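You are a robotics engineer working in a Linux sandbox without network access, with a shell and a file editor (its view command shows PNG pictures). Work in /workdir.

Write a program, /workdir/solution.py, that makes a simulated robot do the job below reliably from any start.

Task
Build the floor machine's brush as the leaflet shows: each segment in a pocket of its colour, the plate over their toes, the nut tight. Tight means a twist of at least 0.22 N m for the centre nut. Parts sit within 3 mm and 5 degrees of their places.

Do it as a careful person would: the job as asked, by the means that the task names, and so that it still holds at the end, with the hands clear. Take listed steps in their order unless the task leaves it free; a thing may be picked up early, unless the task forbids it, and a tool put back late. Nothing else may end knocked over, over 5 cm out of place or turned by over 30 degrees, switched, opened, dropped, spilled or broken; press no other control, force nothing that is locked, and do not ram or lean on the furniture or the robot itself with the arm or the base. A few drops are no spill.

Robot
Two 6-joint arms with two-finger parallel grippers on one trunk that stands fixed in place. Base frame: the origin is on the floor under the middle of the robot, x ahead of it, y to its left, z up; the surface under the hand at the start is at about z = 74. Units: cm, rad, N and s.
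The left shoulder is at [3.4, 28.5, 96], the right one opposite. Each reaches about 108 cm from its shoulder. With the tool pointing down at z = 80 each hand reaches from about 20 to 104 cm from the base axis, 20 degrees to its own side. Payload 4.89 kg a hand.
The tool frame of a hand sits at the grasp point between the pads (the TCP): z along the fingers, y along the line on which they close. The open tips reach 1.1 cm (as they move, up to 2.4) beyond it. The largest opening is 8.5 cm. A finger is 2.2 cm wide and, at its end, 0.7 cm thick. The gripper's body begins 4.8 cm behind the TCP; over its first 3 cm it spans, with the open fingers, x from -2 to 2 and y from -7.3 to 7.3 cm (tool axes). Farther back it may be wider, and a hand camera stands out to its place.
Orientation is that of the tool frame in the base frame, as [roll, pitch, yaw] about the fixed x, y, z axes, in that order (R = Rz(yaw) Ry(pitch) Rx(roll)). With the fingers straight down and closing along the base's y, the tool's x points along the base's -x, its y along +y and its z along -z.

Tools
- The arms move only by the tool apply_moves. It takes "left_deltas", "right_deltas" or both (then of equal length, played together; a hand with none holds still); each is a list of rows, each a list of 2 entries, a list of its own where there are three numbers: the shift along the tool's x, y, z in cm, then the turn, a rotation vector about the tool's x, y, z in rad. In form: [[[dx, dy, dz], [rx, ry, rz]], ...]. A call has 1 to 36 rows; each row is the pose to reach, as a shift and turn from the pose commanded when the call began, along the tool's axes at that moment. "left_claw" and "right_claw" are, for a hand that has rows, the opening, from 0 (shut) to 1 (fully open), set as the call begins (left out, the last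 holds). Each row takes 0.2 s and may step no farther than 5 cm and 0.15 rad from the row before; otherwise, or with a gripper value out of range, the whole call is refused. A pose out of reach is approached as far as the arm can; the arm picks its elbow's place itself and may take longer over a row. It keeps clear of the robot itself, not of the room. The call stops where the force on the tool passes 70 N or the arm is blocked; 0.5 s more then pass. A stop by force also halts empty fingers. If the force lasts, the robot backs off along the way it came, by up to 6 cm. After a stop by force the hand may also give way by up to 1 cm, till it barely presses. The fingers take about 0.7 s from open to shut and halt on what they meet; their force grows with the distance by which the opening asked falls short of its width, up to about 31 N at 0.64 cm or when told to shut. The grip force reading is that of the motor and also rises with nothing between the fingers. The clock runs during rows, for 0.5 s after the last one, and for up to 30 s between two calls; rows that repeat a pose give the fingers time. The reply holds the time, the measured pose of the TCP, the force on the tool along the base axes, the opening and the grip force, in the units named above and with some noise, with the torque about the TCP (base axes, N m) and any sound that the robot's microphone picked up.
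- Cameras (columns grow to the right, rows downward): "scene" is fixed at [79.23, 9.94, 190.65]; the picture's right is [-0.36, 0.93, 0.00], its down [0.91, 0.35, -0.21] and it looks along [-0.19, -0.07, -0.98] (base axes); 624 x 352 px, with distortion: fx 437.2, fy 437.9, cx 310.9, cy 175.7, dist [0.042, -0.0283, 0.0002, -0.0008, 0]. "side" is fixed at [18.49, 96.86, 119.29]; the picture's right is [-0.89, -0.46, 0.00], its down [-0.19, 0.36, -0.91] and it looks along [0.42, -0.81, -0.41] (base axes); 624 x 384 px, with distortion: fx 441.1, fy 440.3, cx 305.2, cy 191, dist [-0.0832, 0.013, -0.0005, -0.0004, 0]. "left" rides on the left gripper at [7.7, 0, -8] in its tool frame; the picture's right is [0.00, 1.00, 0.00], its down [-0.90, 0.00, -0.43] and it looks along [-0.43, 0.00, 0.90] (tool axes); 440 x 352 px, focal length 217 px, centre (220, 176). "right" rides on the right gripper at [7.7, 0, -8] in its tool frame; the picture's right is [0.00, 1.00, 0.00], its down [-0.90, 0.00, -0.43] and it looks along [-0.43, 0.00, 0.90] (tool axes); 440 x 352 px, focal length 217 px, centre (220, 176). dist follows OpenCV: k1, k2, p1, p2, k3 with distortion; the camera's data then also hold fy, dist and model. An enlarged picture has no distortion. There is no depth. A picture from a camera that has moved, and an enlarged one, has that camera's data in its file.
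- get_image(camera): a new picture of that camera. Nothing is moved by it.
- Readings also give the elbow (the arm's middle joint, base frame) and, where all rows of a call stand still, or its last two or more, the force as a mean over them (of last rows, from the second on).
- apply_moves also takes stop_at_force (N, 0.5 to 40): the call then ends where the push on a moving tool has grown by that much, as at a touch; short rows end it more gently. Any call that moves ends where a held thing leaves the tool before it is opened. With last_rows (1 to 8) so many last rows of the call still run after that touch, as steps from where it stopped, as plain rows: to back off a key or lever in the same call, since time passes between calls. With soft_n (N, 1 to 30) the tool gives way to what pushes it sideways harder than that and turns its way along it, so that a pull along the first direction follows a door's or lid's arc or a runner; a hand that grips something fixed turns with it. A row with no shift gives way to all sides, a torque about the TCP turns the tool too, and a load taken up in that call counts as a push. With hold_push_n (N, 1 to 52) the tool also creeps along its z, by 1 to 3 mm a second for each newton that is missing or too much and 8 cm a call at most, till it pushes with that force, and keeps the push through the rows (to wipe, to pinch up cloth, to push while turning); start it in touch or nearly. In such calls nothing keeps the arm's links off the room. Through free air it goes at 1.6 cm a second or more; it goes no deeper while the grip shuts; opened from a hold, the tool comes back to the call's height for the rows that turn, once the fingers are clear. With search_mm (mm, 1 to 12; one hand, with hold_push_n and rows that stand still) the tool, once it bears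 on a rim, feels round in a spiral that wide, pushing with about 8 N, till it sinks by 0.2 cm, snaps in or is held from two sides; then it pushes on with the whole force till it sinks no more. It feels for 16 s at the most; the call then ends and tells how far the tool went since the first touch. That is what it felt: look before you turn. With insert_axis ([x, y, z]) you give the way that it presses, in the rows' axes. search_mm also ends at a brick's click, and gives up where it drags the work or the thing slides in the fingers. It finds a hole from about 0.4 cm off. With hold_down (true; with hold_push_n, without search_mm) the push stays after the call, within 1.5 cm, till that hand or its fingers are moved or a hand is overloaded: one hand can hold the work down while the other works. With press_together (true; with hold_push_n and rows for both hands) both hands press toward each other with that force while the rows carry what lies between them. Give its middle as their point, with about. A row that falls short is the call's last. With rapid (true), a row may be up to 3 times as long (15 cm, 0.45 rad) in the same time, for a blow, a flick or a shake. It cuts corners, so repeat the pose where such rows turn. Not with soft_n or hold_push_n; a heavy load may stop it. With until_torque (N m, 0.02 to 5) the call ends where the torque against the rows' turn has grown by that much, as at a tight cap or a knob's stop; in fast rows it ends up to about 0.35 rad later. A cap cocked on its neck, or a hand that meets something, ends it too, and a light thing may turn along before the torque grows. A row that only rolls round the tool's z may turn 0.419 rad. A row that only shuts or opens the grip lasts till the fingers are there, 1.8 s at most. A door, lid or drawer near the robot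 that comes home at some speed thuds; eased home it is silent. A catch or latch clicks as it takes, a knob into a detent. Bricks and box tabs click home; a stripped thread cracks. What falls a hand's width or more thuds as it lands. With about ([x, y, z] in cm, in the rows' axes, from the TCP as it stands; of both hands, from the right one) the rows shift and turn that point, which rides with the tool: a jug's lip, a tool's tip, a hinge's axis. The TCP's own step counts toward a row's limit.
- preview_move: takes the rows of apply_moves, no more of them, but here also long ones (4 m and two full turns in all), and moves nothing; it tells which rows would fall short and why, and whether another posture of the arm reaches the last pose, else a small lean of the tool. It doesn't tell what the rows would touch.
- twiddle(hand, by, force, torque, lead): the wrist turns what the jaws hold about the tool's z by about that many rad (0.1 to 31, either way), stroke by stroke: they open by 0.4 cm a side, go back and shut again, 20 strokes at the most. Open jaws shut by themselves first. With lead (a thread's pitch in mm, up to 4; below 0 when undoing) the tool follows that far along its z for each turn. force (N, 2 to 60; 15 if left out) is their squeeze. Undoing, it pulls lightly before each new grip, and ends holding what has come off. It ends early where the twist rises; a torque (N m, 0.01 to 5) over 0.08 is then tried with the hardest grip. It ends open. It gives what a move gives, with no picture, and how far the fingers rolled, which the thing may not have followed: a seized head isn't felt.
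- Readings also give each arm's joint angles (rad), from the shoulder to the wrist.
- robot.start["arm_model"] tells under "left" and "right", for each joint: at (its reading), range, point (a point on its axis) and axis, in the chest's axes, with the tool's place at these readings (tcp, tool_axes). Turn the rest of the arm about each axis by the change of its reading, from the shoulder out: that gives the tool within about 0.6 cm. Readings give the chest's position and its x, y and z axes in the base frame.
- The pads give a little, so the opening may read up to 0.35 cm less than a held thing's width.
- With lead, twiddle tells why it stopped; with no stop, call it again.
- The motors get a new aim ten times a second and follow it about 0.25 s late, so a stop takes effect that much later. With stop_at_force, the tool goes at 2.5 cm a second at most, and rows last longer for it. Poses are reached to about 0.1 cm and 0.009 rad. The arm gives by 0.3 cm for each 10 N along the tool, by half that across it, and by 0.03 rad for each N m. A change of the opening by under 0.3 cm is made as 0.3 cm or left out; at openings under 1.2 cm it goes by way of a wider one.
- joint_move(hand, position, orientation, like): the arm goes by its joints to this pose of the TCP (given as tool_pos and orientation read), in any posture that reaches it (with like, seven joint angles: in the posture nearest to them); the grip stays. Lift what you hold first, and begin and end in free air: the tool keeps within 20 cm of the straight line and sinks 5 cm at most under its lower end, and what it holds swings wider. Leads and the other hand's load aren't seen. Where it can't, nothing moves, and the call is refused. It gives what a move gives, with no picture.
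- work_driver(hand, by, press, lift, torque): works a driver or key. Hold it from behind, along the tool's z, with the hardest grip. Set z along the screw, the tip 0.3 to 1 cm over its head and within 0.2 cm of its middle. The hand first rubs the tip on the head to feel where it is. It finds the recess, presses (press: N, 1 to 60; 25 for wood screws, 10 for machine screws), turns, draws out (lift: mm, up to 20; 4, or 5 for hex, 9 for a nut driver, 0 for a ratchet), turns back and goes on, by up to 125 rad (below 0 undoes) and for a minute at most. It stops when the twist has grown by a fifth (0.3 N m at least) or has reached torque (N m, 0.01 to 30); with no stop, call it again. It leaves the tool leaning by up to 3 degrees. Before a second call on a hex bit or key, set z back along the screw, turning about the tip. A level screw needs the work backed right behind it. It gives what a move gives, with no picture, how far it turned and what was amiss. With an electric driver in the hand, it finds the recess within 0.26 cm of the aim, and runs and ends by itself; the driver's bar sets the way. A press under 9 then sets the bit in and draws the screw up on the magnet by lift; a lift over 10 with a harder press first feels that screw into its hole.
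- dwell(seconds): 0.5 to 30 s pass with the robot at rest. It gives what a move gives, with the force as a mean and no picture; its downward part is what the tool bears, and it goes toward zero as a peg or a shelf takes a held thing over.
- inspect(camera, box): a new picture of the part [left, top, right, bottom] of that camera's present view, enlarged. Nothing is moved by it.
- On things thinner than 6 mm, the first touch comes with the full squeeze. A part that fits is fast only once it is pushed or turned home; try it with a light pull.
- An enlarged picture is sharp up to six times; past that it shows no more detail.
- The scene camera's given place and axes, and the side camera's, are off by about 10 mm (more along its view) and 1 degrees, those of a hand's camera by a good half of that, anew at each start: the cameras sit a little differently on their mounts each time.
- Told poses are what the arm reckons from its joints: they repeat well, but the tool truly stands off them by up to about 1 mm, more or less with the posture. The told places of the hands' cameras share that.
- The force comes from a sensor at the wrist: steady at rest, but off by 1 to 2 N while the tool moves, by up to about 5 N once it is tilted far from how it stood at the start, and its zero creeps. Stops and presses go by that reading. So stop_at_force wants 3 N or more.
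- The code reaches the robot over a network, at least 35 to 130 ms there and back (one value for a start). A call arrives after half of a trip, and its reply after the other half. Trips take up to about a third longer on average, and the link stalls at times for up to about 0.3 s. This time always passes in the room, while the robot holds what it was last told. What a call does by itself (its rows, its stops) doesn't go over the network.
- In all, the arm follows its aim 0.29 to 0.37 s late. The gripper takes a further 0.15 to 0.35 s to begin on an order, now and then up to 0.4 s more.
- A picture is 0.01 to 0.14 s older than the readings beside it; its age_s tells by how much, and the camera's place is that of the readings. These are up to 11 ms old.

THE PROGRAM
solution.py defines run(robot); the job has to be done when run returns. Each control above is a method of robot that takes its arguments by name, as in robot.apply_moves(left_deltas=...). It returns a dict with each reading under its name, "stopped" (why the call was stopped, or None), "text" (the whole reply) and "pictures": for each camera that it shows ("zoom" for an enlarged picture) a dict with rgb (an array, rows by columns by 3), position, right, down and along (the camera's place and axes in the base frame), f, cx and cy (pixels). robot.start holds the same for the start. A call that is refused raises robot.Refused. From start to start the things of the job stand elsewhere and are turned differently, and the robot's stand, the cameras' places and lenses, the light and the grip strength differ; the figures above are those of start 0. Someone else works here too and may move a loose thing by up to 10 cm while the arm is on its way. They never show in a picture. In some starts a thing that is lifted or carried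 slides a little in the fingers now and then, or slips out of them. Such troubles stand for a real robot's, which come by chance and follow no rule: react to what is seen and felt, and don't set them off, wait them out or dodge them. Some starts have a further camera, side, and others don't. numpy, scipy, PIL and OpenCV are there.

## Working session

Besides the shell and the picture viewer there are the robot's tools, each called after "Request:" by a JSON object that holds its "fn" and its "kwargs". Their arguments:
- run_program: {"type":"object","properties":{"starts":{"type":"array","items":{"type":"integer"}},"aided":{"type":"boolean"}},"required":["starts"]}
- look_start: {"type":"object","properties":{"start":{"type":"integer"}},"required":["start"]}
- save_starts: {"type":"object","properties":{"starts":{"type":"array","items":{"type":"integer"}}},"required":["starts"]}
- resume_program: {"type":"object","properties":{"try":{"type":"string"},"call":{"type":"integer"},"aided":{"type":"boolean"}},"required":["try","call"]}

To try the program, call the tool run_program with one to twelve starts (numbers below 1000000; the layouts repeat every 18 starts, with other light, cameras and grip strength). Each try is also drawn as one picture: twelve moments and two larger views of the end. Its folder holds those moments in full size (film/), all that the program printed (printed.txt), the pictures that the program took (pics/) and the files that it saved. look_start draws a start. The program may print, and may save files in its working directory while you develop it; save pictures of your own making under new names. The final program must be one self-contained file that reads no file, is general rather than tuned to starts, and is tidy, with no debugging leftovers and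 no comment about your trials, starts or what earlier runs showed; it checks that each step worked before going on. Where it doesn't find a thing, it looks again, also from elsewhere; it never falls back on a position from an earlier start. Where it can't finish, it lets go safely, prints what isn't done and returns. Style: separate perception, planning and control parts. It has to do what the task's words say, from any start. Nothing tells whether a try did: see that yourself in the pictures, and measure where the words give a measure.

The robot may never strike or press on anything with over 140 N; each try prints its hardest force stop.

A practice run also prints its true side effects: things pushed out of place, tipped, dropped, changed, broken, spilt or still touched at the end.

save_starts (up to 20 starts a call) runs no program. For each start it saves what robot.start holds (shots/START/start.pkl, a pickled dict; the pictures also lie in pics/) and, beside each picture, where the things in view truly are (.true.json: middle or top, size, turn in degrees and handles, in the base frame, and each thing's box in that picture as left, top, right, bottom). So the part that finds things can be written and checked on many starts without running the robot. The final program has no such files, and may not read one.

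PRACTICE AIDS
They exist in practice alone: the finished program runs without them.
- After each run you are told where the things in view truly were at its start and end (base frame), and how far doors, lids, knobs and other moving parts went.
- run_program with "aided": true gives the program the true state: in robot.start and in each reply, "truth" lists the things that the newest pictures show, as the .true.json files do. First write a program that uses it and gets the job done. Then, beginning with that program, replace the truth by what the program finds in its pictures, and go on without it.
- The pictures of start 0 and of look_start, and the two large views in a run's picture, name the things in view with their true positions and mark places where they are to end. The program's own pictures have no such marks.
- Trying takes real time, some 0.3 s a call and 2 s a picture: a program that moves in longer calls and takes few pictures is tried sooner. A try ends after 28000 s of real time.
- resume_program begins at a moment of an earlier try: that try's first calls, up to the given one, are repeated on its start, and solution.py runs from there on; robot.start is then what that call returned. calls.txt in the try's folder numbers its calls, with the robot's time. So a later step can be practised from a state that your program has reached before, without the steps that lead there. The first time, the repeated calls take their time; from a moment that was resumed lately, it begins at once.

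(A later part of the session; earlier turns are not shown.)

View /workdir/view/a.png

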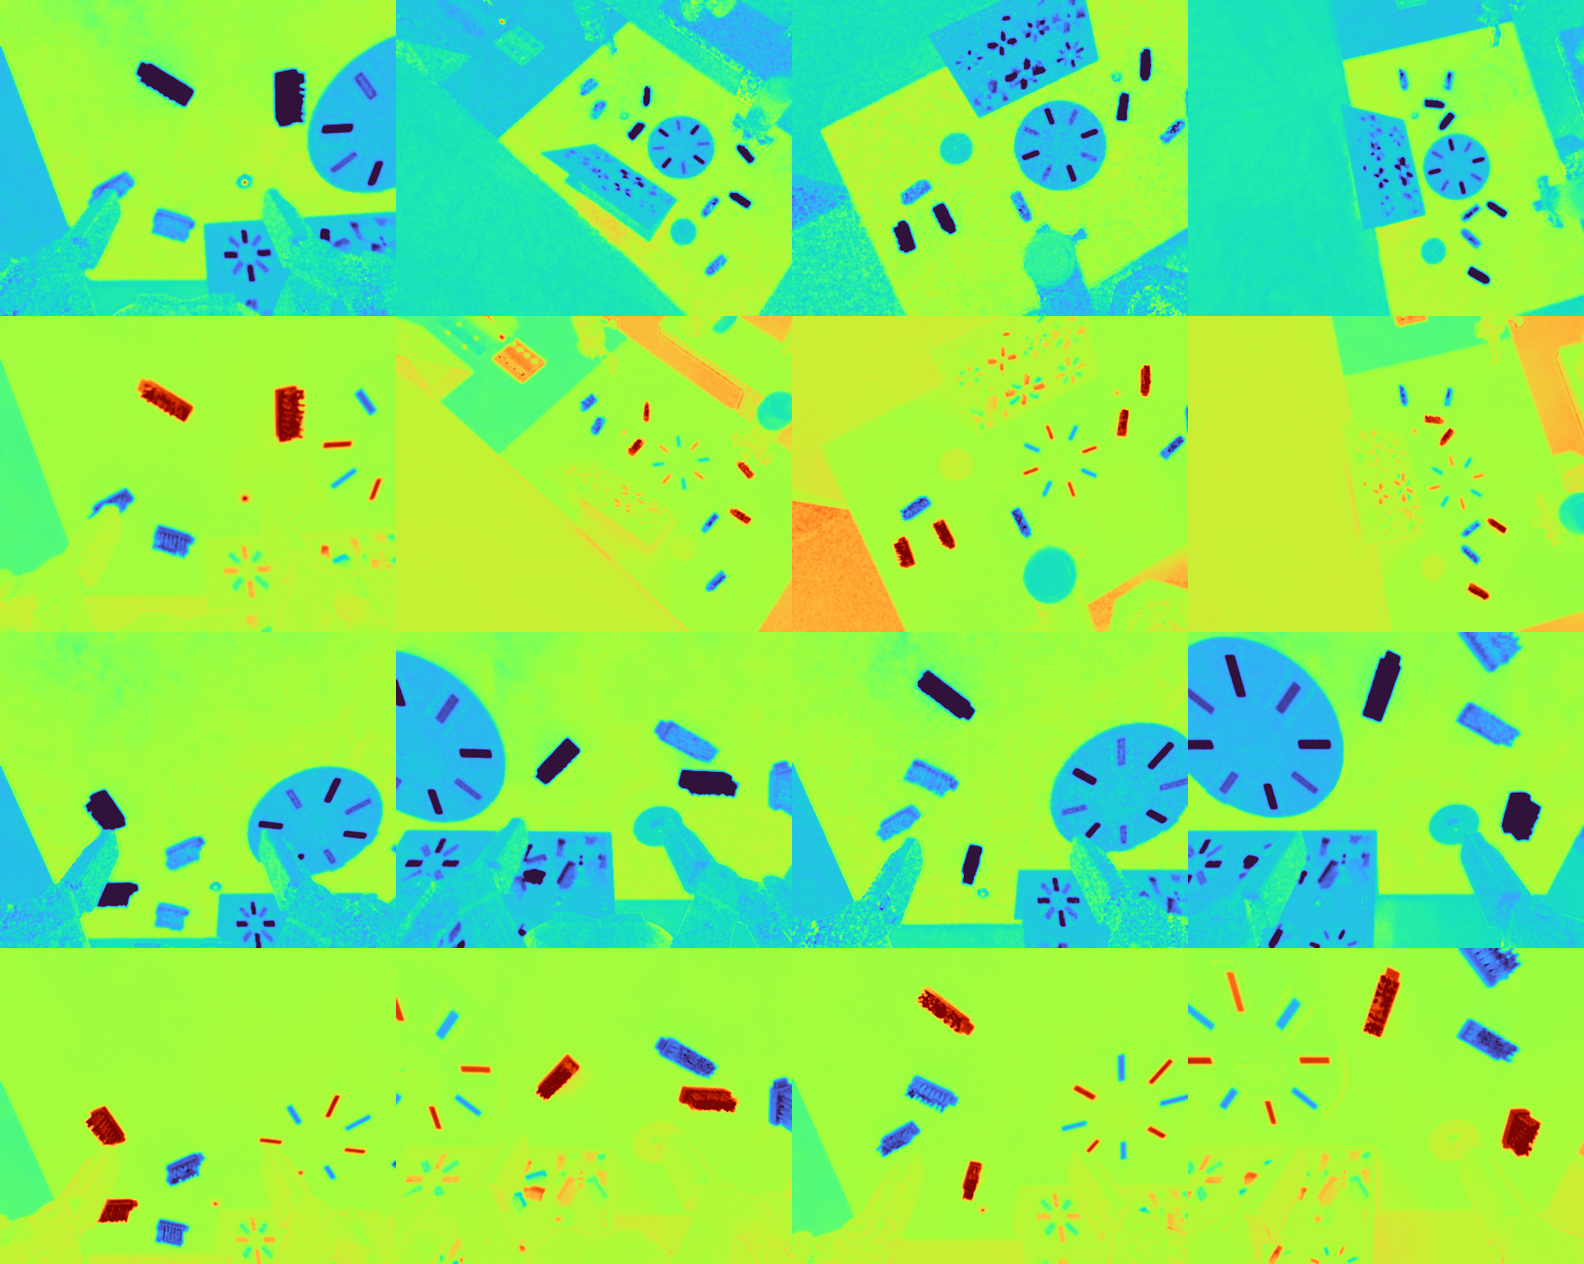

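```bash
mkdir -p /workdir/src; cd /workdir; cat > src/0_head.py <<'EOF'
"""Builds the floor machine's brush in the leaflet's order: red segments, blue segments, plate, nut.

Lengths are in cm, angles in rad, forces in N; poses are 4 x 4 matrices in the base frame.
The file has five parts: the things' shapes, perception, planning, control and the job itself.
"""

import itertools
import math
from dataclasses import dataclass, replace

import cv2
import numpy as np
from scipy.optimize import least_squares
from scipy.spatial.transform import Rotation

UP = np.array([0.0, 0.0, 1.0])


def make_pose(position=(0, 0, 0), turn=(0, 0, 0)):
    """The pose with this position and this rotation vector."""
    pose = np.eye(4)
    pose[:3, :3] = Rotation.from_rotvec(turn).as_matrix()
    pose[:3, 3] = position
    return pose


def level_pose(x, y, z, yaw=0.0):
    return make_pose((x, y, z), (0, 0, yaw))


def shifted(pose, shift):
    """The pose moved along the base's axes."""
    return make_pose(shift) @ pose


def transform(pose, points):
    return np.asarray(points, float) @ pose[:3, :3].T + pose[:3, 3]


def relative(frame, pose):
    return np.linalg.solve(frame, pose)


def turn_of(pose):
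    return Rotation.from_matrix(pose[:3, :3]).as_rotvec()


def yaw_of(pose):
    return math.atan2(pose[1, 0], pose[0, 0])


def wrap(angle, period=2 * math.pi):
    return (angle + period / 2) % period - period / 2


def spacing(a, b):
    """The level distance between two poses."""
    return float(np.linalg.norm(a[:2, 3] - b[:2, 3]))


def angle_between(a, b):
    return float(np.linalg.norm(turn_of(relative(a, b))))


def unit(vector):
    return vector / np.linalg.norm(vector)


EOF
cat > src/1_shapes.py <<'EOF'
# ======================================================================================
# The things' shapes
# ======================================================================================
# Disc: origin in the middle of its upper face, x through a red pocket.
# Segment: origin under its middle, x from toe to heel. Plate and nut: origin under the hole.
# Leaflet: origin in the middle of its lower edge, x toward its stand.

NOMINAL_TABLE = 74.0
COLOURS = ("red", "blue")
POCKETS = range(8)
DISC_RADIUS, DISC_THICKNESS = 14.0, 1.4
MARK_RADIUS, SEAT_RADIUS = 9.5, 8.5
WALL_HEIGHT, HUB_HEIGHT, STUD_HEIGHT = 0.8, 0.7, 3.7
SEGMENT_HEIGHT, BLOCK_MIDDLE = 5.1, 0.6
PLATE_RADIUS, PLATE_HEIGHT, BOSS_RADIUS, HOLE_RADIUS = 5.0, 1.6, 1.6, 0.43
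NUT_RADIUS, NUT_HEIGHT, BRASS_RADIUS = 1.8, 1.6, 0.6
THREAD_PITCH_MM = 1.25
LEAFLET_HALF_WIDTH, LEAFLET_HEIGHT, LEAFLET_SLANT, LEAFLET_DEPTH = 21.0, 26.5, 13.4, 19.3


@dataclass
class Shape:
    """A convex piece of a thing: its corners, what shows on either side of its outline, and
    how exactly that outline follows them. Without `inside` it only hides other pieces."""

    name: str
    corners: np.ndarray
    inside: str = None
    outside: str = None
    sigma: float = 0.02


def box(x0, x1, half_width, z0, z1):
    return np.array(list(itertools.product((x0, x1), (-half_width, half_width), (z0, z1))), float)


def cylinder(radius, *heights, sides=72):
    angles = np.arange(sides) * 2 * math.pi / sides
    return np.array([(radius * math.cos(a), radius * math.sin(a), z) for z in heights for a in angles])


def segment_shapes(colour):
    return [
        Shape("block", box(-3.3, 4.48, 1.48, 0.03, 1.55), colour),
        Shape("toe", box(-4.48, -3.3, 0.98, 0.03, 0.66), colour),
        Shape("bristles", box(-2.9, 4.1, 1.1, 1.55, 4.9), colour, sigma=0.15),
    ]


def pocket_colour(pocket):
    return COLOURS[pocket % 2]


def seat(pocket):
    """A seated segment's pose on the disc."""
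    return level_pose(0, 0, 0, pocket * math.pi / 4) @ make_pose((SEAT_RADIUS, 0, 0))


def mark_shape(pocket):
    corners = box(MARK_RADIUS - 2.5, MARK_RADIUS + 2.5, 0.6, 0, 0)[::2]
    turned = transform(level_pose(0, 0, 0, pocket * math.pi / 4), corners)
    return Shape(f"mark {pocket}", turned, pocket_colour(pocket), "grey")


def disc_shapes(filled=()):
    """The disc with segments in the pockets named."""
    shapes = [Shape("rim", cylinder(DISC_RADIUS, -DISC_THICKNESS, -0.1), "grey", "table", 0.06)]
    for pocket in POCKETS:
        if pocket not in filled:
            shapes.append(mark_shape(pocket))
            continue
        for shape in segment_shapes(pocket_colour(pocket)):
            shapes.append(replace(shape, name=f"{shape.name} {pocket}", sigma=max(shape.sigma, 0.1),
                                  corners=transform(seat(pocket), shape.corners)))
    return shapes


PLATE_RIM = Shape("rim", cylinder(PLATE_RADIUS, 0.0, 0.3), "grey", "table", 0.04)
PLATE_HOLE = Shape("hole", cylinder(HOLE_RADIUS, PLATE_HEIGHT, sides=24), "shade")
NUT_BODY = Shape("body", cylinder(NUT_RADIUS, 0.0, NUT_HEIGHT, sides=32), "grey", "table", 0.12)
NUT_RING = Shape("ring", cylinder(BRASS_RADIUS, NUT_HEIGHT, sides=24), "brass")
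LEAFLET_BOARD = Shape("board", np.array([(u * LEAFLET_SLANT, v * LEAFLET_HALF_WIDTH, u * LEAFLET_HEIGHT)
                                         for u in (0, 1) for v in (-1, 1)]), "grey", "table", 0.2)


def shapes_of(kind):
    return {"plate": [PLATE_RIM], "nut": [NUT_BODY, NUT_RING]}.get(kind) or segment_shapes(kind)


@dataclass(eq=False)
class Part:
    """A loose part: its kind ("red", "blue", "plate" or "nut") and where it lies."""

    kind: str
    pose: np.ndarray

    @property
    def is_segment(self):
        return self.kind in COLOURS


EOF
cat > src/2_perception.py <<'EOF'
# ======================================================================================
# Perception
# ======================================================================================

CELL = 0.25
WORK_AREA = (20.0, 125.0, -75.0, 75.0)
ON_TABLE = (3.0, 3.0, 0, 0, 0, 0.5)


def ramp(values, low, high):
    return np.clip((values - low) / (high - low), 0, 1)


def log_colours(rgb):
    return np.log(cv2.GaussianBlur(rgb.astype(np.float32), (0, 0), 0.8) + 6)


def table_tint(rgb):
    """The table's log colour in a wide picture, where it is the one large green surface."""
    logs = log_colours(rgb).reshape(-1, 3)
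    green = logs[:, 1] - (logs[:, 0] + logs[:, 2]) / 2
    lit = (logs[:, 1] > math.log(45)) & (np.abs(logs[:, 0] - logs[:, 2]) < 0.5)
    return np.median(logs[lit & (green > np.percentile(green[lit], 92) - 0.05)], axis=0)


def material_maps(rgb, tint):
    """For each material, how surely (0 to 1) each pixel shows it."""
    red, green, blue = np.moveaxis(log_colours(rgb) - tint.astype(np.float32), 2, 0)
    maps = {"red": ramp(red - green, 0.35, 0.85) * ramp(green - blue, 0.7, 0.4),
            "blue": ramp(blue - red, 0.2, 0.7),
            "brass": ramp(green - blue, 0.1, 0.5) * ramp(red - green, 0.05, 0.2),
            "dark": ramp(green, -0.35, -0.85)}
    plain = ramp(np.abs(red - blue), 0.65, 0.35)
    maps["table"] = ramp(green - (red + blue) / 2, -0.11, -0.02) * plain * ramp(green, -1.0, -0.65)
    maps["grey"] = (1 - maps["table"]) * (1 - maps["red"]) * (1 - maps["blue"])
    maps["shade"] = ramp(green - cv2.GaussianBlur(green, (0, 0), 14), 0.0, -0.5)
    return maps


class Picture:
    """One picture with its camera's geometry. `told` is the camera's pose as the robot gives it."""

    def __init__(self, shot, tint, mount):
        rgb, self.f = shot["rgb"], shot["f"]
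        self.centre = np.array([shot["cx"], shot["cy"]]) - 0.5
        if shot.get("dist") is not None:
            lens = np.array([[self.f, 0, self.centre[0]], [0, shot.get("fy", self.f), self.centre[1]], [0, 0, 1]])
            ideal = lens.copy()
            ideal[1, 1] = self.f
            rgb = cv2.undistort(rgb, lens, np.asarray(shot["dist"], float), None, ideal)
        axes = np.column_stack([shot["right"], shot["down"], shot["along"]])
        self.told = make_pose(shot["position"], Rotation.from_matrix(axes).as_rotvec())
        self.pose = self.told @ mount
        self.size = np.array(rgb.shape[1::-1])
        self.maps = material_maps(rgb, tint)

    def project(self, points, camera=None):
        local = transform(np.linalg.inv(self.pose if camera is None else camera), points)
        return self.centre + self.f * local[..., :2] / np.maximum(local[..., 2:], 0.1)

    def shows(self, pixels, border=0):
        return np.all((pixels >= border) & (pixels <= self.size - 1 - border), axis=-1)

    def sample(self, image, pixels):
        """The image's values at a 2-d array of pixel places; 0 outside the picture."""
        return cv2.remap(image, np.clip(pixels, -9, 9999).astype(np.float32), None, cv2.INTER_LINEAR)

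    def pixels_per_cm(self, point):
        return self.f / max((point - self.pose[:3, 3]) @ self.pose[:3, 2], 1.0)


class PlanView:
    """A picture laid out on a level plane; rows run along the base's x, columns along its y."""

    def __init__(self, picture, height, area=WORK_AREA):
        self.picture, self.height, self.origin = picture, height, np.array(area[::2])
        x, y = np.meshgrid(np.arange(*area[:2], CELL), np.arange(*area[2:], CELL), indexing="ij")
        self.points = np.dstack([x, y, np.full_like(x, height)])
        self.pixels = picture.project(self.points)
        self.seen = picture.shows(self.pixels).astype(np.float32)

    def __getitem__(self, material):
        return self.picture.sample(self.picture.maps[material], self.pixels) * self.seen

    def ring_mean(self, image, inner, outer):
        """At each cell, the image's mean over the seen part of a ring around it, and that part's share."""
        steps = np.arange(-int(outer / CELL), int(outer / CELL) + 1) * CELL
        radii = np.hypot(*np.meshgrid(steps, steps))
        kernel = ((radii >= inner) & (radii <= outer)).astype(np.float32)
        total, share = (cv2.filter2D(layer, -1, kernel / kernel.sum(), borderType=cv2.BORDER_CONSTANT)
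                        for layer in (image, self.seen))
        return total / np.maximum(share, 0.05), share

    def silhouette(self, shapes, pose, corner=(0, 0), size=None):
        """The cells that a thing covers, in a window of the view."""
        mask, eye = np.zeros(size or self.seen.shape, np.uint8), self.picture.pose[:3, 3]
        for shape in shapes:
            rays = transform(pose, shape.corners) - eye
            cast = eye[:2] + rays[:, :2] * (self.height - eye[2]) / np.minimum(rays[:, 2:], -1.0)
            cells = ((cast - self.origin) / CELL - corner)[:, ::-1]
            cv2.fillConvexPoly(mask, cv2.convexHull(np.round(cells * 16).astype(np.int32)), 1, shift=4)
        return mask


def best_cell(scores):
    return np.unravel_index(np.argmax(scores), scores.shape)


def around(pose, radius):
    x, y = pose[:2, 3]
    return x - radius, x + radius, y - radius, y + radius


# ---- Fitting a thing's outline to the edges in pictures ----

def outline_samples(picture, shapes, pose):
    """Yields, for each shape, visible points on its outline (in the thing's frame) and their outward normals."""
    pixels = [picture.project(transform(pose, shape.corners)).astype(np.float32) for shape in shapes]
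    hulls = [cv2.convexHull(corners, returnPoints=False).ravel() for corners in pixels]
    scale = picture.pixels_per_cm(pose[:3, 3])
    sides = []
    for corners, hull in zip(pixels, hulls):
        along = corners[np.roll(hull, -1)] - corners[hull]
        normals = along[:, ::-1] * (1, -1) / np.maximum(np.linalg.norm(along, axis=1, keepdims=True), 1e-6)
        sides.append((normals, np.sum(normals * corners[hull], axis=1), np.linalg.norm(along, axis=1)))
    for index, (shape, hull) in enumerate(zip(shapes, hulls)):
        if shape.inside is None or len(hull) < 3:
            continue
        normals, _, lengths = sides[index]
        ends = np.cumsum(lengths)
        places = np.linspace(0, ends[-1], int(np.clip(ends[-1] / max(2.5, 0.12 * scale), 12, 300)), endpoint=False)
        side = np.searchsorted(ends, places, side="right")
        part = (1 - (ends[side] - places) / lengths[side])[:, None]
        points = shape.corners[hull[side]] * (1 - part) + shape.corners[np.roll(hull, -1)[side]] * part
        spots = picture.project(transform(pose, points))
        keep = picture.shows(spots, 4)
        for other, (other_normals, offsets, _) in zip(shapes, sides):
            if other is not shape and other.name != "rim":
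                margin = 1 + scale * (other.sigma if other.sigma > shape.sigma else 0)
                keep &= np.max(spots @ other_normals.T - offsets, axis=1) > margin
        if keep.any():
            yield shape, points[keep], normals[side][keep]


def find_edges(picture, shape, spots, normals, reach):
    """How far out along each normal the shape's edge lies (pixels), and whether one was found."""
    step, span = 0.5, 5
    offsets = np.arange(-int(reach / step) - span, int(reach / step) + span + 1) * step
    lines = spots[:, None] + normals[:, None] * offsets[None, :, None]
    inside = picture.sample(picture.maps[shape.inside], lines)
    outside = picture.sample(picture.maps[shape.outside], lines) if shape.outside else 1 - inside
    kernel = np.r_[np.ones(span), 0, -np.ones(span)].astype(np.float32)[None] / (2 * span)
    response = cv2.filter2D((inside - outside) * picture.shows(lines), -1, kernel)[:, span - 1:1 - span]
    offsets = offsets[span - 1:1 - span]
    peak = 1 + np.argmax((response * (1 - 0.3 * (offsets / reach) ** 2))[:, 1:-1], axis=1)
    before, here, after = (response[np.arange(len(spots)), peak + k] for k in (-1, 0, 1))
    fraction = np.clip(0.5 * (after - before) / np.maximum(2 * here - before - after, 1e-4), -1, 1)
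    return offsets[peak] + step * fraction, here > (0.52 if shape.outside == "table" else 0.35)


@dataclass
class Fit:
    """A fitted pose; for each shape, how many outline points were looked for and how many agree."""

    pose: np.ndarray
    sought: dict
    agreed: dict

    def support(self, *names):
        """The share of these shapes' visible outline that lies on edges of the picture."""
        sought, agreed = (sum(n for name, n in counts.items() if name.startswith(names))
                          for counts in (self.sought, self.agreed))
        return agreed / max(sought, 8)


def fit_outline(pictures, shapes, guess, freedom, reach=1.0):
    """Moves a thing from `guess` till its outline lies on the pictures' edges, sought within `reach`.

    `freedom` is the expected error of the guess along and about the thing's axes; 0 holds one fixed.
    """
    free = np.flatnonzero(freedom)
    prior = np.diag(1 / np.asarray(freedom, float)[free] ** 2)
    change = np.zeros(6)

    def moved(by):
        return guess @ make_pose(by[:3], by[3:])

    for width in reach * np.array([1, 1, 0.6, 0.35, 0.2, 0.12, 0.12]):
        pose, nudged = moved(change), [moved(change + 1e-4 * np.eye(6)[axis]) for axis in free]
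        normal_matrix, gradient = prior.copy(), -prior @ change[free]
        sought, agreed = {}, {}
        for picture in pictures:
            for shape, points, normals in outline_samples(picture, shapes, pose):
                world = transform(pose, points)
                spots, scale = picture.project(world), picture.pixels_per_cm(world.mean(axis=0))
                sigma = math.hypot(shape.sigma * scale, 0.3)
                window = max(width * scale, 2.5 * sigma, 3.0)
                misses, found = find_edges(picture, shape, spots, normals, window)
                slopes = np.column_stack([np.sum((picture.project(transform(other, points)) - spots) * normals, axis=1)
                                          for other in nudged]) / 1e-4
                weights = found / (1 + (misses / max(0.35 * window, sigma)) ** 2) ** 2 / sigma ** 2
                normal_matrix += slopes.T @ (slopes * weights[:, None])
                gradient += slopes.T @ (weights * misses)
                close = found & (np.abs(misses) < max(2 * sigma, 0.08 * scale, 1.2))
                sought[shape.name] = sought.get(shape.name, 0) + len(points)
                agreed[shape.name] = agreed.get(shape.name, 0) + int(close.sum())
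        change[free] += np.linalg.solve(normal_matrix, gradient)
    return Fit(moved(change), sought, agreed)


# ---- Finding things ----

def find_disc(picture, height):
    """The disc's pose, roughly: a large round patch on the table with red and blue spokes. Or None."""
    view = PlanView(picture, height)
    table = view["table"]
    within, share = view.ring_mean(table, 0, DISC_RADIUS - 0.5)
    beside, _ = view.ring_mean(table, DISC_RADIUS + 0.5, DISC_RADIUS + 2)
    scores = (beside - 4 * within) * (share > 0.6)
    cell = best_cell(scores)
    offsets = view.points[..., :2] - view.points[cell][:2]
    spokes = np.abs(np.linalg.norm(offsets, axis=2) - MARK_RADIUS) < 2.5
    angles = np.arctan2(offsets[spokes][:, 1], offsets[spokes][:, 0])
    wave = np.mean((view["red"] - view["blue"])[spokes] * np.exp(4j * angles))
    if scores[cell] < 0.3 or abs(wave) < 0.04:
        return None
    return level_pose(*view.points[cell], np.angle(wave) / 4)


def find_leaflet(pictures, table):
    """The leaflet's pose, from where its lower edge and sides stand out against the table. Or None."""
    lower = [((0, v, 0), (-1, 0, 0)) for v in np.linspace(-19, 19, 10)]
    sides = [((u * LEAFLET_SLANT, side * LEAFLET_HALF_WIDTH, u * LEAFLET_HEIGHT), (0, side, 0))
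             for u in np.linspace(0.04, 0.3, 5) for side in (-1, 1)]
    points, outward = (np.array(column, float) for column in zip(*lower, *sides))
    places = np.array(list(itertools.product(np.arange(55, 120, 1.0), np.arange(-45, 45, 1.0), [table])))
    best, best_score = None, 0.45
    for yaw in np.radians(np.arange(-24, 25, 4)):
        turn, edges = level_pose(0, 0, 0, yaw), 0.0
        for picture in pictures:
            inner, outer = (picture.project(places[:, None] + transform(turn, points + 1.2 * way * outward))
                            for way in (-1, 1))
            edges = np.maximum(edges, picture.sample(1 - picture.maps["table"] - picture.maps["dark"], inner)
                               * picture.sample(picture.maps["table"], outer))
        scores = edges.mean(axis=1)
        if scores.max() > best_score:
            best, best_score = level_pose(*places[scores.argmax()], yaw), scores.max()
    return None if best is None else fit_outline(pictures, [LEAFLET_BOARD], best, (2, 2, 0, 0, 0, 0.1), 2.0).pose


def find_plate(picture, floor, area):
    view = PlanView(picture, floor + 0.3, area)
    within, share = view.ring_mean(view["grey"], 0, PLATE_RADIUS - 0.4)
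    beside, _ = view.ring_mean(view["table"], PLATE_RADIUS + 0.3, PLATE_RADIUS + 1.3)
    scores = (beside - 3 * (1 - within)) * (share > 0.9)
    cell = best_cell(scores)
    if scores[cell] < 0.3:
        return []
    fit = fit_outline([picture], [PLATE_RIM], level_pose(*view.points[cell][:2], floor), (2, 2, 0, 0, 0, 0))
    return [Part("plate", fit.pose)] if fit.support("rim") > 0.55 else []


def find_nut(picture, floor, area):
    view = PlanView(picture, floor + NUT_HEIGHT, area)
    brass, _ = view.ring_mean(view["brass"], 0, BRASS_RADIUS + 0.1)
    body, share = view.ring_mean(view["grey"] * (1 - view["brass"]), 0.9, 1.5)
    dark, _ = view.ring_mean(view["dark"], 0.9, 1.5)
    beside, _ = view.ring_mean(view["table"] + view["red"] + view["blue"], 3.0, 4.0)
    scores = brass * body * (0.3 + dark) * ramp(beside, 0.3, 0.7) * (share > 0.9)
    cell = best_cell(scores)
    if scores[cell] < 0.04:
        return []
    fit = fit_outline([picture], shapes_of("nut"), level_pose(*view.points[cell][:2], floor), (1, 1, 0, 0, 0, 0), 0.5)
    return [Part("nut", fit.pose)] if fit.support("body") > 0.3 else []


def match_segment(view, blob, cell, colour, floor):
    """The upright segment that best covers the blob around this cell, and how well it does (0 to 1)."""
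    shapes, half, slack = segment_shapes(colour), 36, 16
    wide = half + slack
    window = np.pad(blob, wide)[cell[0]:cell[0] + 2 * wide + 1, cell[1]:cell[1] + 2 * wide + 1]
    signed, corner, size = 2 * window.astype(np.float32) - 1, np.array(cell) - half, (2 * half + 1,) * 2
    tries = []
    for yaw in np.arange(24) * math.pi / 12:
        pose = level_pose(*view.points[cell][:2], floor, yaw)
        scores = cv2.matchTemplate(signed, view.silhouette(shapes, pose, corner, size).astype(np.float32), cv2.TM_CCORR)
        tries.append((scores.max(), shifted(pose, (*(np.array(best_cell(scores)) - slack) * CELL, 0))))
    rough = max(tries, key=lambda entry: entry[0])[1]
    rated = []
    for guess in (rough, rough @ level_pose(BLOCK_MIDDLE, 0, 0, math.pi)):
        fit = fit_outline([view.picture], shapes, guess, ON_TABLE, 1.2)
        cover = view.silhouette(shapes, fit.pose)
        halo = cv2.dilate(cover, np.ones((7, 7), np.uint8))
        overlap = np.sum(cover & blob) / max(np.sum(cover | (blob & halo)), 1)
        rated.append((overlap + 0.3 * fit.support("block", "toe"), overlap, fit.pose))
    return max(rated, key=lambda entry: entry[0])[:0:-1]


def find_segments(picture, colour, floor, area, hidden=()):
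    """The segments of one colour; `hidden` lists (shapes, pose) of things whose colours don't count."""
    view = PlanView(picture, floor + 2, area)
    blob = cv2.morphologyEx((view[colour] > 0.5).astype(np.uint8), cv2.MORPH_CLOSE, np.ones((3, 3), np.uint8))
    for shapes, pose in hidden:
        blob &= 1 - cv2.dilate(view.silhouette(shapes, pose), np.ones((3, 3), np.uint8))
    labels, stats = cv2.connectedComponentsWithStats(blob)[1:3]
    blob &= stats[labels, cv2.CC_STAT_AREA] * CELL ** 2 < 200
    near_table, _ = view.ring_mean(view["table"], 4, 16)
    found = []
    for _ in range(10):
        thickness = cv2.distanceTransform(blob, cv2.DIST_L2, 3) * CELL * (near_table > 0.15)
        cell = best_cell(thickness)
        if thickness[cell] < 1.05:
            break
        pose, overlap = match_segment(view, blob, cell, colour, floor)
        if overlap > 0.55:
            found.append(Part(colour, pose))
        blob &= 1 - cv2.dilate(view.silhouette(segment_shapes(colour), pose), np.ones((5, 5), np.uint8))
        cv2.circle(blob, (int(cell[1]), int(cell[0])), 4, 0, -1)
    return found


def find_parts(picture, kind, floor, area=WORK_AREA, hidden=()):
    if kind in COLOURS:
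        return find_segments(picture, kind, floor, area, hidden)
    return (find_plate if kind == "plate" else find_nut)(picture, floor, area)


EOF
cat > dev/t_detect.py <<'EOF'
import pickle,sys,json,glob,time
exec(''.join(open(f'src/{n}.py').read() for n in ('0_head','1_shapes','2_perception')))
np.set_printoptions(precision=2, suppress=True, linewidth=160)
ids=list(range(18))+list(range(100,118)) if len(sys.argv)<2 else [int(a) for a in sys.argv[1:]]
tot={}
for i in ids:
    s=pickle.load(open(f'shots/{i}/start.pkl','rb'))
    T={}
    for f in glob.glob(f'shots/{i}/pics/*.true.json'):
        for t in json.load(open(f))['things']: T[(t['name'],tuple(t['centre']))]=t
    T=list(T.values()); t0=time.time()
    pics={c:Picture(s['pictures'][c],table_tint(s['pictures'][c]['rgb']),np.eye(4)) for c in ('scene','left','right')}
    lf=find_leaflet([pics['left'],pics['right']],74)
    tl=[t for t in T if 'leaflet' in t['name']]
    line=f"{i} leaf {None if lf is None else (transform(lf,[9.65,0,0])[:2],round(math.degrees(yaw_of(lf))-90))} true {[(t['centre'][:2],t['yaw']) for t in tl]}"
    for c,p in pics.items():
        d=find_disc(p,75.4); td=[t for t in T if 'disc' in t['name']][0]; off=np.zeros(2)
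        if d is not None:
            f=fit_outline([p],disc_shapes(),d,(2,2,2,0,0,0.2),1.5); off=f.pose[:2,3]-td['centre'][:2]
            line+=f"\n   {c} disc {off} {wrap(math.degrees(yaw_of(f.pose))-td['yaw'],90):.1f} s{f.support('rim'):.2f}/{f.support('mark'):.2f}"
        else: line+=f"\n   {c} disc none"
        for kind,nm in (('red','segment'),('blue','segment'),('plate','plate'),('nut','nut')):
            for part in find_parts(p,kind,74,hidden=[([LEAFLET_BOARD],lf)] if lf is not None else []):
                t=min((t for t in T if nm in t['name']),key=lambda t:np.linalg.norm(part.pose[:2,3]-off-t['centre'][:2]))
                e=np.linalg.norm(part.pose[:2,3]-off-t['centre'][:2]); a=wrap(math.degrees(yaw_of(part.pose))-t['yaw'],360) if nm=='segment' else 0
                k='false' if e>3.5 else 'flip' if abs(a)>150 else 'yaw' if abs(a)>12 else 'ok'
                tot[(c,nm,k)]=tot.get((c,nm,k),0)+1
                line+=f" {kind[0]}{'' if k=='ok' else ':'+k+str(part.pose[:2,3].round())}"
    print(line, f'{time.time()-t0:.1f}s')
print(sorted(tot.items()))
EOF
python3 dev/t_detect.py 2>&1 | tail -150 | awk 'NR<=76 || NR>144'
```

```text
0 leaf (array([86.7 , -1.64]), -86) true [([86.1, -2.6], -86.0)]
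   scene disc [ 1.64 -0.79] 1.6 s0.94/0.93 r r r b:false[26. 27.] b b b b p n
   left disc [0.48 0.63] 0.8 s1.00/0.93 r:yaw[75. 49.] r r b b p n
   right disc [ 0.04 -0.37] 0.1 s0.90/0.94 r r b n 2.2s
1 leaf (array([ 91.73, -11.34]), -84) true []
   scene disc [-0.22 -2.29] 0.5 s1.00/0.77 r r:flip[64. 26.] b b:flip[ 72. -45.] b b p n:false[40. 21.]
   left disc [0.03 0.54] -0.5 s0.81/0.92 r r b b p
   right disc [ 0.06 -0.35] -0.2 s0.88/0.94 r r b b n 1.8s
2 leaf (array([102.86,  -4.95]), -91) true []
   scene disc [0.38 0.83] 0.5 s1.00/0.78 r:flip[75. 35.] r:flip[100.  27.] b:false[27. 14.] b b b:flip[87. 36.] b:flip[70. 47.] p n:false[ 59. -21.]
   left disc [-0.11  0.06] 0.6 s0.86/0.84 r r b b p
   right disc [-0.07 -0.53] 0.1 s0.85/0.79 r r r b b n 1.9s
3 leaf (array([ 93.7, -11.2]), -90) true [([93.2, -11.0], -90.0)]
   scene disc [0.86 2.51] 0.5 s0.96/0.84 r:flip[80. 40.] r r r:flip[57. 14.] b b b p n:false[ 61. -26.]
   left disc [-0.67  0.48] 0.2 s0.87/0.85 r r b b
   right disc [-0.08  0.26] 0.3 s0.94/0.94 r r b b n 1.9s
4 leaf (array([104.6 ,   4.73]), -91) true [([103.4, 6.0], -90.0)]
   scene disc [0.36 1.38] -0.1 s1.00/0.89 r r:flip[ 64. -15.] r:flip[83. 46.] r:flip[ 86. -13.] b:false[47. 53.] b b:flip[ 64. -37.] b b p n
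   left disc [ 0.39 -0.26] 0.1 s0.76/0.88 r r b p n:false[85. 50.]
   right disc [-0.13 -0.25] 0.4 s0.77/0.86 r r b b n 2.1s
5 leaf (array([106.85,   1.95]), -94) true []
   scene disc [ 0.26 -0.1 ] -0.4 s1.00/0.93 r r r r b:false[47. 26.] b:false[53. 23.] b:false[ 35. -55.] b:false[ 62. -60.] b b b b p n
   left disc [0.72 0.08] 0.1 s0.80/0.73 r r r b p n
   right disc [ 0.17 -0.25] 0.5 s0.72/0.76 r r b b n 2.4s
6 leaf (array([87.38, -9.46]), -90) true [([88.4, -9.0], -90.0)]
   scene disc [-0.6 -0.4] 0.9 s1.00/0.93 r r b:false[92. 23.] b:yaw[ 71. -60.] b b:false[70. 31.] b b b:false[67. 22.] b n
   left disc [-0.33 -0.56] 0.9 s0.79/0.93 r b b p
   right disc none r b b n 2.2s
7 leaf (array([102.07, -14.42]), -86) true []
   scene disc [0.55 0.99] -0.1 s1.00/0.81 r:flip[ 79. -39.] r r r b:false[25. 17.] b:false[29. 16.] b b b:flip[75. 13.] p n:false[81. 34.]
   left disc [0.38 0.61] 0.5 s0.81/0.79 r r b b p n
   right disc [-0.1   0.52] -0.3 s0.68/0.85 r r b b n 2.2s
8 leaf (array([87.71, 12.01]), -88) true [([87.3, 11.5], -88.0)]
   scene disc [-0.92 -2.08] -1.1 s1.00/0.93 r r r r b:false[ 91. -51.] b:false[ 63. -44.] b:false[71. 49.] b:false[79. 50.] b b:false[ 65. -52.] b p n
   left disc [0.33 0.42] -0.5 s0.99/0.92 r r b b p
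   right disc [-0.54 -0.2 ] 0.2 s0.86/0.96 r r b b n 2.3s
9 leaf (array([88.52, -3.21]), -90) true [([88.4, -4.0], -90.0)]
   scene disc [-1.99 -1.47] 0.1 s1.00/0.91 r:flip[68. 41.] r r r b:yaw[73. 29.] b:false[48. 35.] b:false[80. 25.] b b b:yaw[76. 33.] b:false[48. 26.] b b:false[71. 23.] n
   left disc [0.48 0.1 ] 0.8 s0.65/0.95 r r r b p
   right disc none r r b b n 2.3s
10 leaf (array([102.6 ,   7.99]), -90) true []
   scene disc [-1.14 -0.77] 1.1 s1.00/0.89 r r b:false[82. 70.] b:false[ 58. -41.] b:false[59. 62.] b b:false[ 60. -47.] b:false[ 31. -42.] b b p n
   left disc [ 0.07 -0.62] -0.1 s0.82/0.93 r r b b p
   right disc [ 0.37 -0.46] 0.5 s0.78/0.74 r r b b n 2.3s
11 leaf (array([ 90.9 , -10.89]), -91) true [([91.3, -11.0], -91.0)]
   scene disc [-0.28 -0.08] -0.1 s1.00/0.88 r r:flip[ 77. -45.] r:yaw[70. 27.] b:false[62. 12.] b b b b p
   left disc [0.19 0.09] 0.1 s0.99/0.93 r r b p
   right disc [-0.09 -0.22] 0.2 s0.84/0.93 r r b b n 2.2s
12 leaf (array([91.5 ,  4.36]), -90) true [([91.4, 4.6], -91.0)]
   scene disc [1.83 0.73] -0.4 s0.98/0.91 r r r r:flip[ 44. -29.] b b b b:flip[ 58. -33.] p n
   left disc [-0.03 -0.02] -0.2 s0.94/0.94 r r b b n
   right disc [0.6  0.14] -0.2 s0.84/0.91 r r b b n 2.1s
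13 leaf (array([99.07, -0.01]), -90) true []
   scene disc [ 0.59 -2.82] 0.3 s1.00/0.93 r r b:false[76. 38.] b:false[ 61. -57.] b b b b p n
   left disc [ 0.06 -1.32] -1.1 s0.78/0.93 r b b p
   right disc [0.82 0.12] -0.1 s0.94/0.96 r r b b n 2.2s
14 leaf (array([99.  ,  1.05]), -89) true [([98.4, 1.0], -90.0)]
   scene disc [-1.18 -0.61] -0.1 s0.82/0.79 r:flip[68. 23.] r b:false[53. 19.] b b:flip[57. 31.] b b p
   left disc [0.26 0.27] 0.6 s0.96/0.91 r r b p
   right disc none r b b n 1.9s
15 leaf (array([88.3 ,  0.88]), -91) true [([88.4, 1.0], -90.0)]
   scene disc [1.05 1.13] 1.2 s1.00/0.89 r r r b:false[ 70. -62.] b b:false[78. 41.] b:false[75. 32.] b b p n
   left disc [0.12 0.23] -0.7 s0.87/0.91 r r b b p n
   right disc [ 0.34 -0.22] -0.1 s0.96/0.95 r r b b n 2.1s
16 leaf (array([95.53, -6.64]), -97) true []
   scene disc [ 0.68 -2.25] -0.0 s1.00/0.92 r r r r b b b:flip[ 69. -61.] b p
   left disc [-0.32  0.14] -0.4 s0.99/0.93 r r b b b p
   right disc [-0.81 -0.43] 0.1 s0.91/0.91 r r b b n 2.0s
17 leaf (array([97.27, -7.65]), -93) true []
   scene disc [ 2.17 -0.67] -0.1 s0.84/0.73 r:flip[ 83. -46.] r r:flip[56. 27.] b:false[33.  5.] b:flip[ 67. -41.] b:false[ 30. -76.] b b b:flip[ 75. -46.] p
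   left disc [0.34 0.1 ] 0.3 s0.97/0.91 r r b b p n
   right disc [-0.33  0.59] -0.1 s0.96/0.94 r b b:yaw[78.  9.] b n 2.0s
100 leaf (array([102.57,   9.23]), -92) true []
   scene disc [-0.23  0.73] 0.0 s0.88/0.85 r:flip[ 66. -36.] r r:flip[ 90. -38.] r b:false[55. 26.] b:false[62. 24.] b b:false[43. 65.] b:false[58. 32.] b b b:flip[ 77. -21.] b:false[58. 22.] p n:false[70. 50.]
   left disc [0.12 0.37] -0.6 s0.91/0.84 r:false[73. 46.] b b:yaw[ 96. -24.] b b p n:false[72. 51.]
   right disc [0.25 0.36] -1.2 s0.91/0.92 r r b b n 2.2s
[(('left', 'nut', 'false'), 5), (('left', 'nut', 'ok'), 12), (('left', 'plate', 'ok'), 33), (('left', 'segment', 'false'), 2), (('left', 'segment', 'flip'), 2), (('left', 'segment', 'ok'), 133), (('left', 'segment', 'yaw'), 5), (('right', 'nut', 'ok'), 36), (('right', 'segment', 'false'), 1), (('right', 'segment', 'ok'), 134), (('right', 'segment', 'yaw'), 3), (('scene', 'nut', 'false'), 9), (('scene', 'nut', 'ok'), 20), (('scene', 'plate', 'ok'), 32), (('scene', 'segment', 'false'), 84), (('scene', 'segment', 'flip'), 42), (('scene', 'segment', 'ok'), 202), (('scene', 'segment', 'yaw'), 6)]
```

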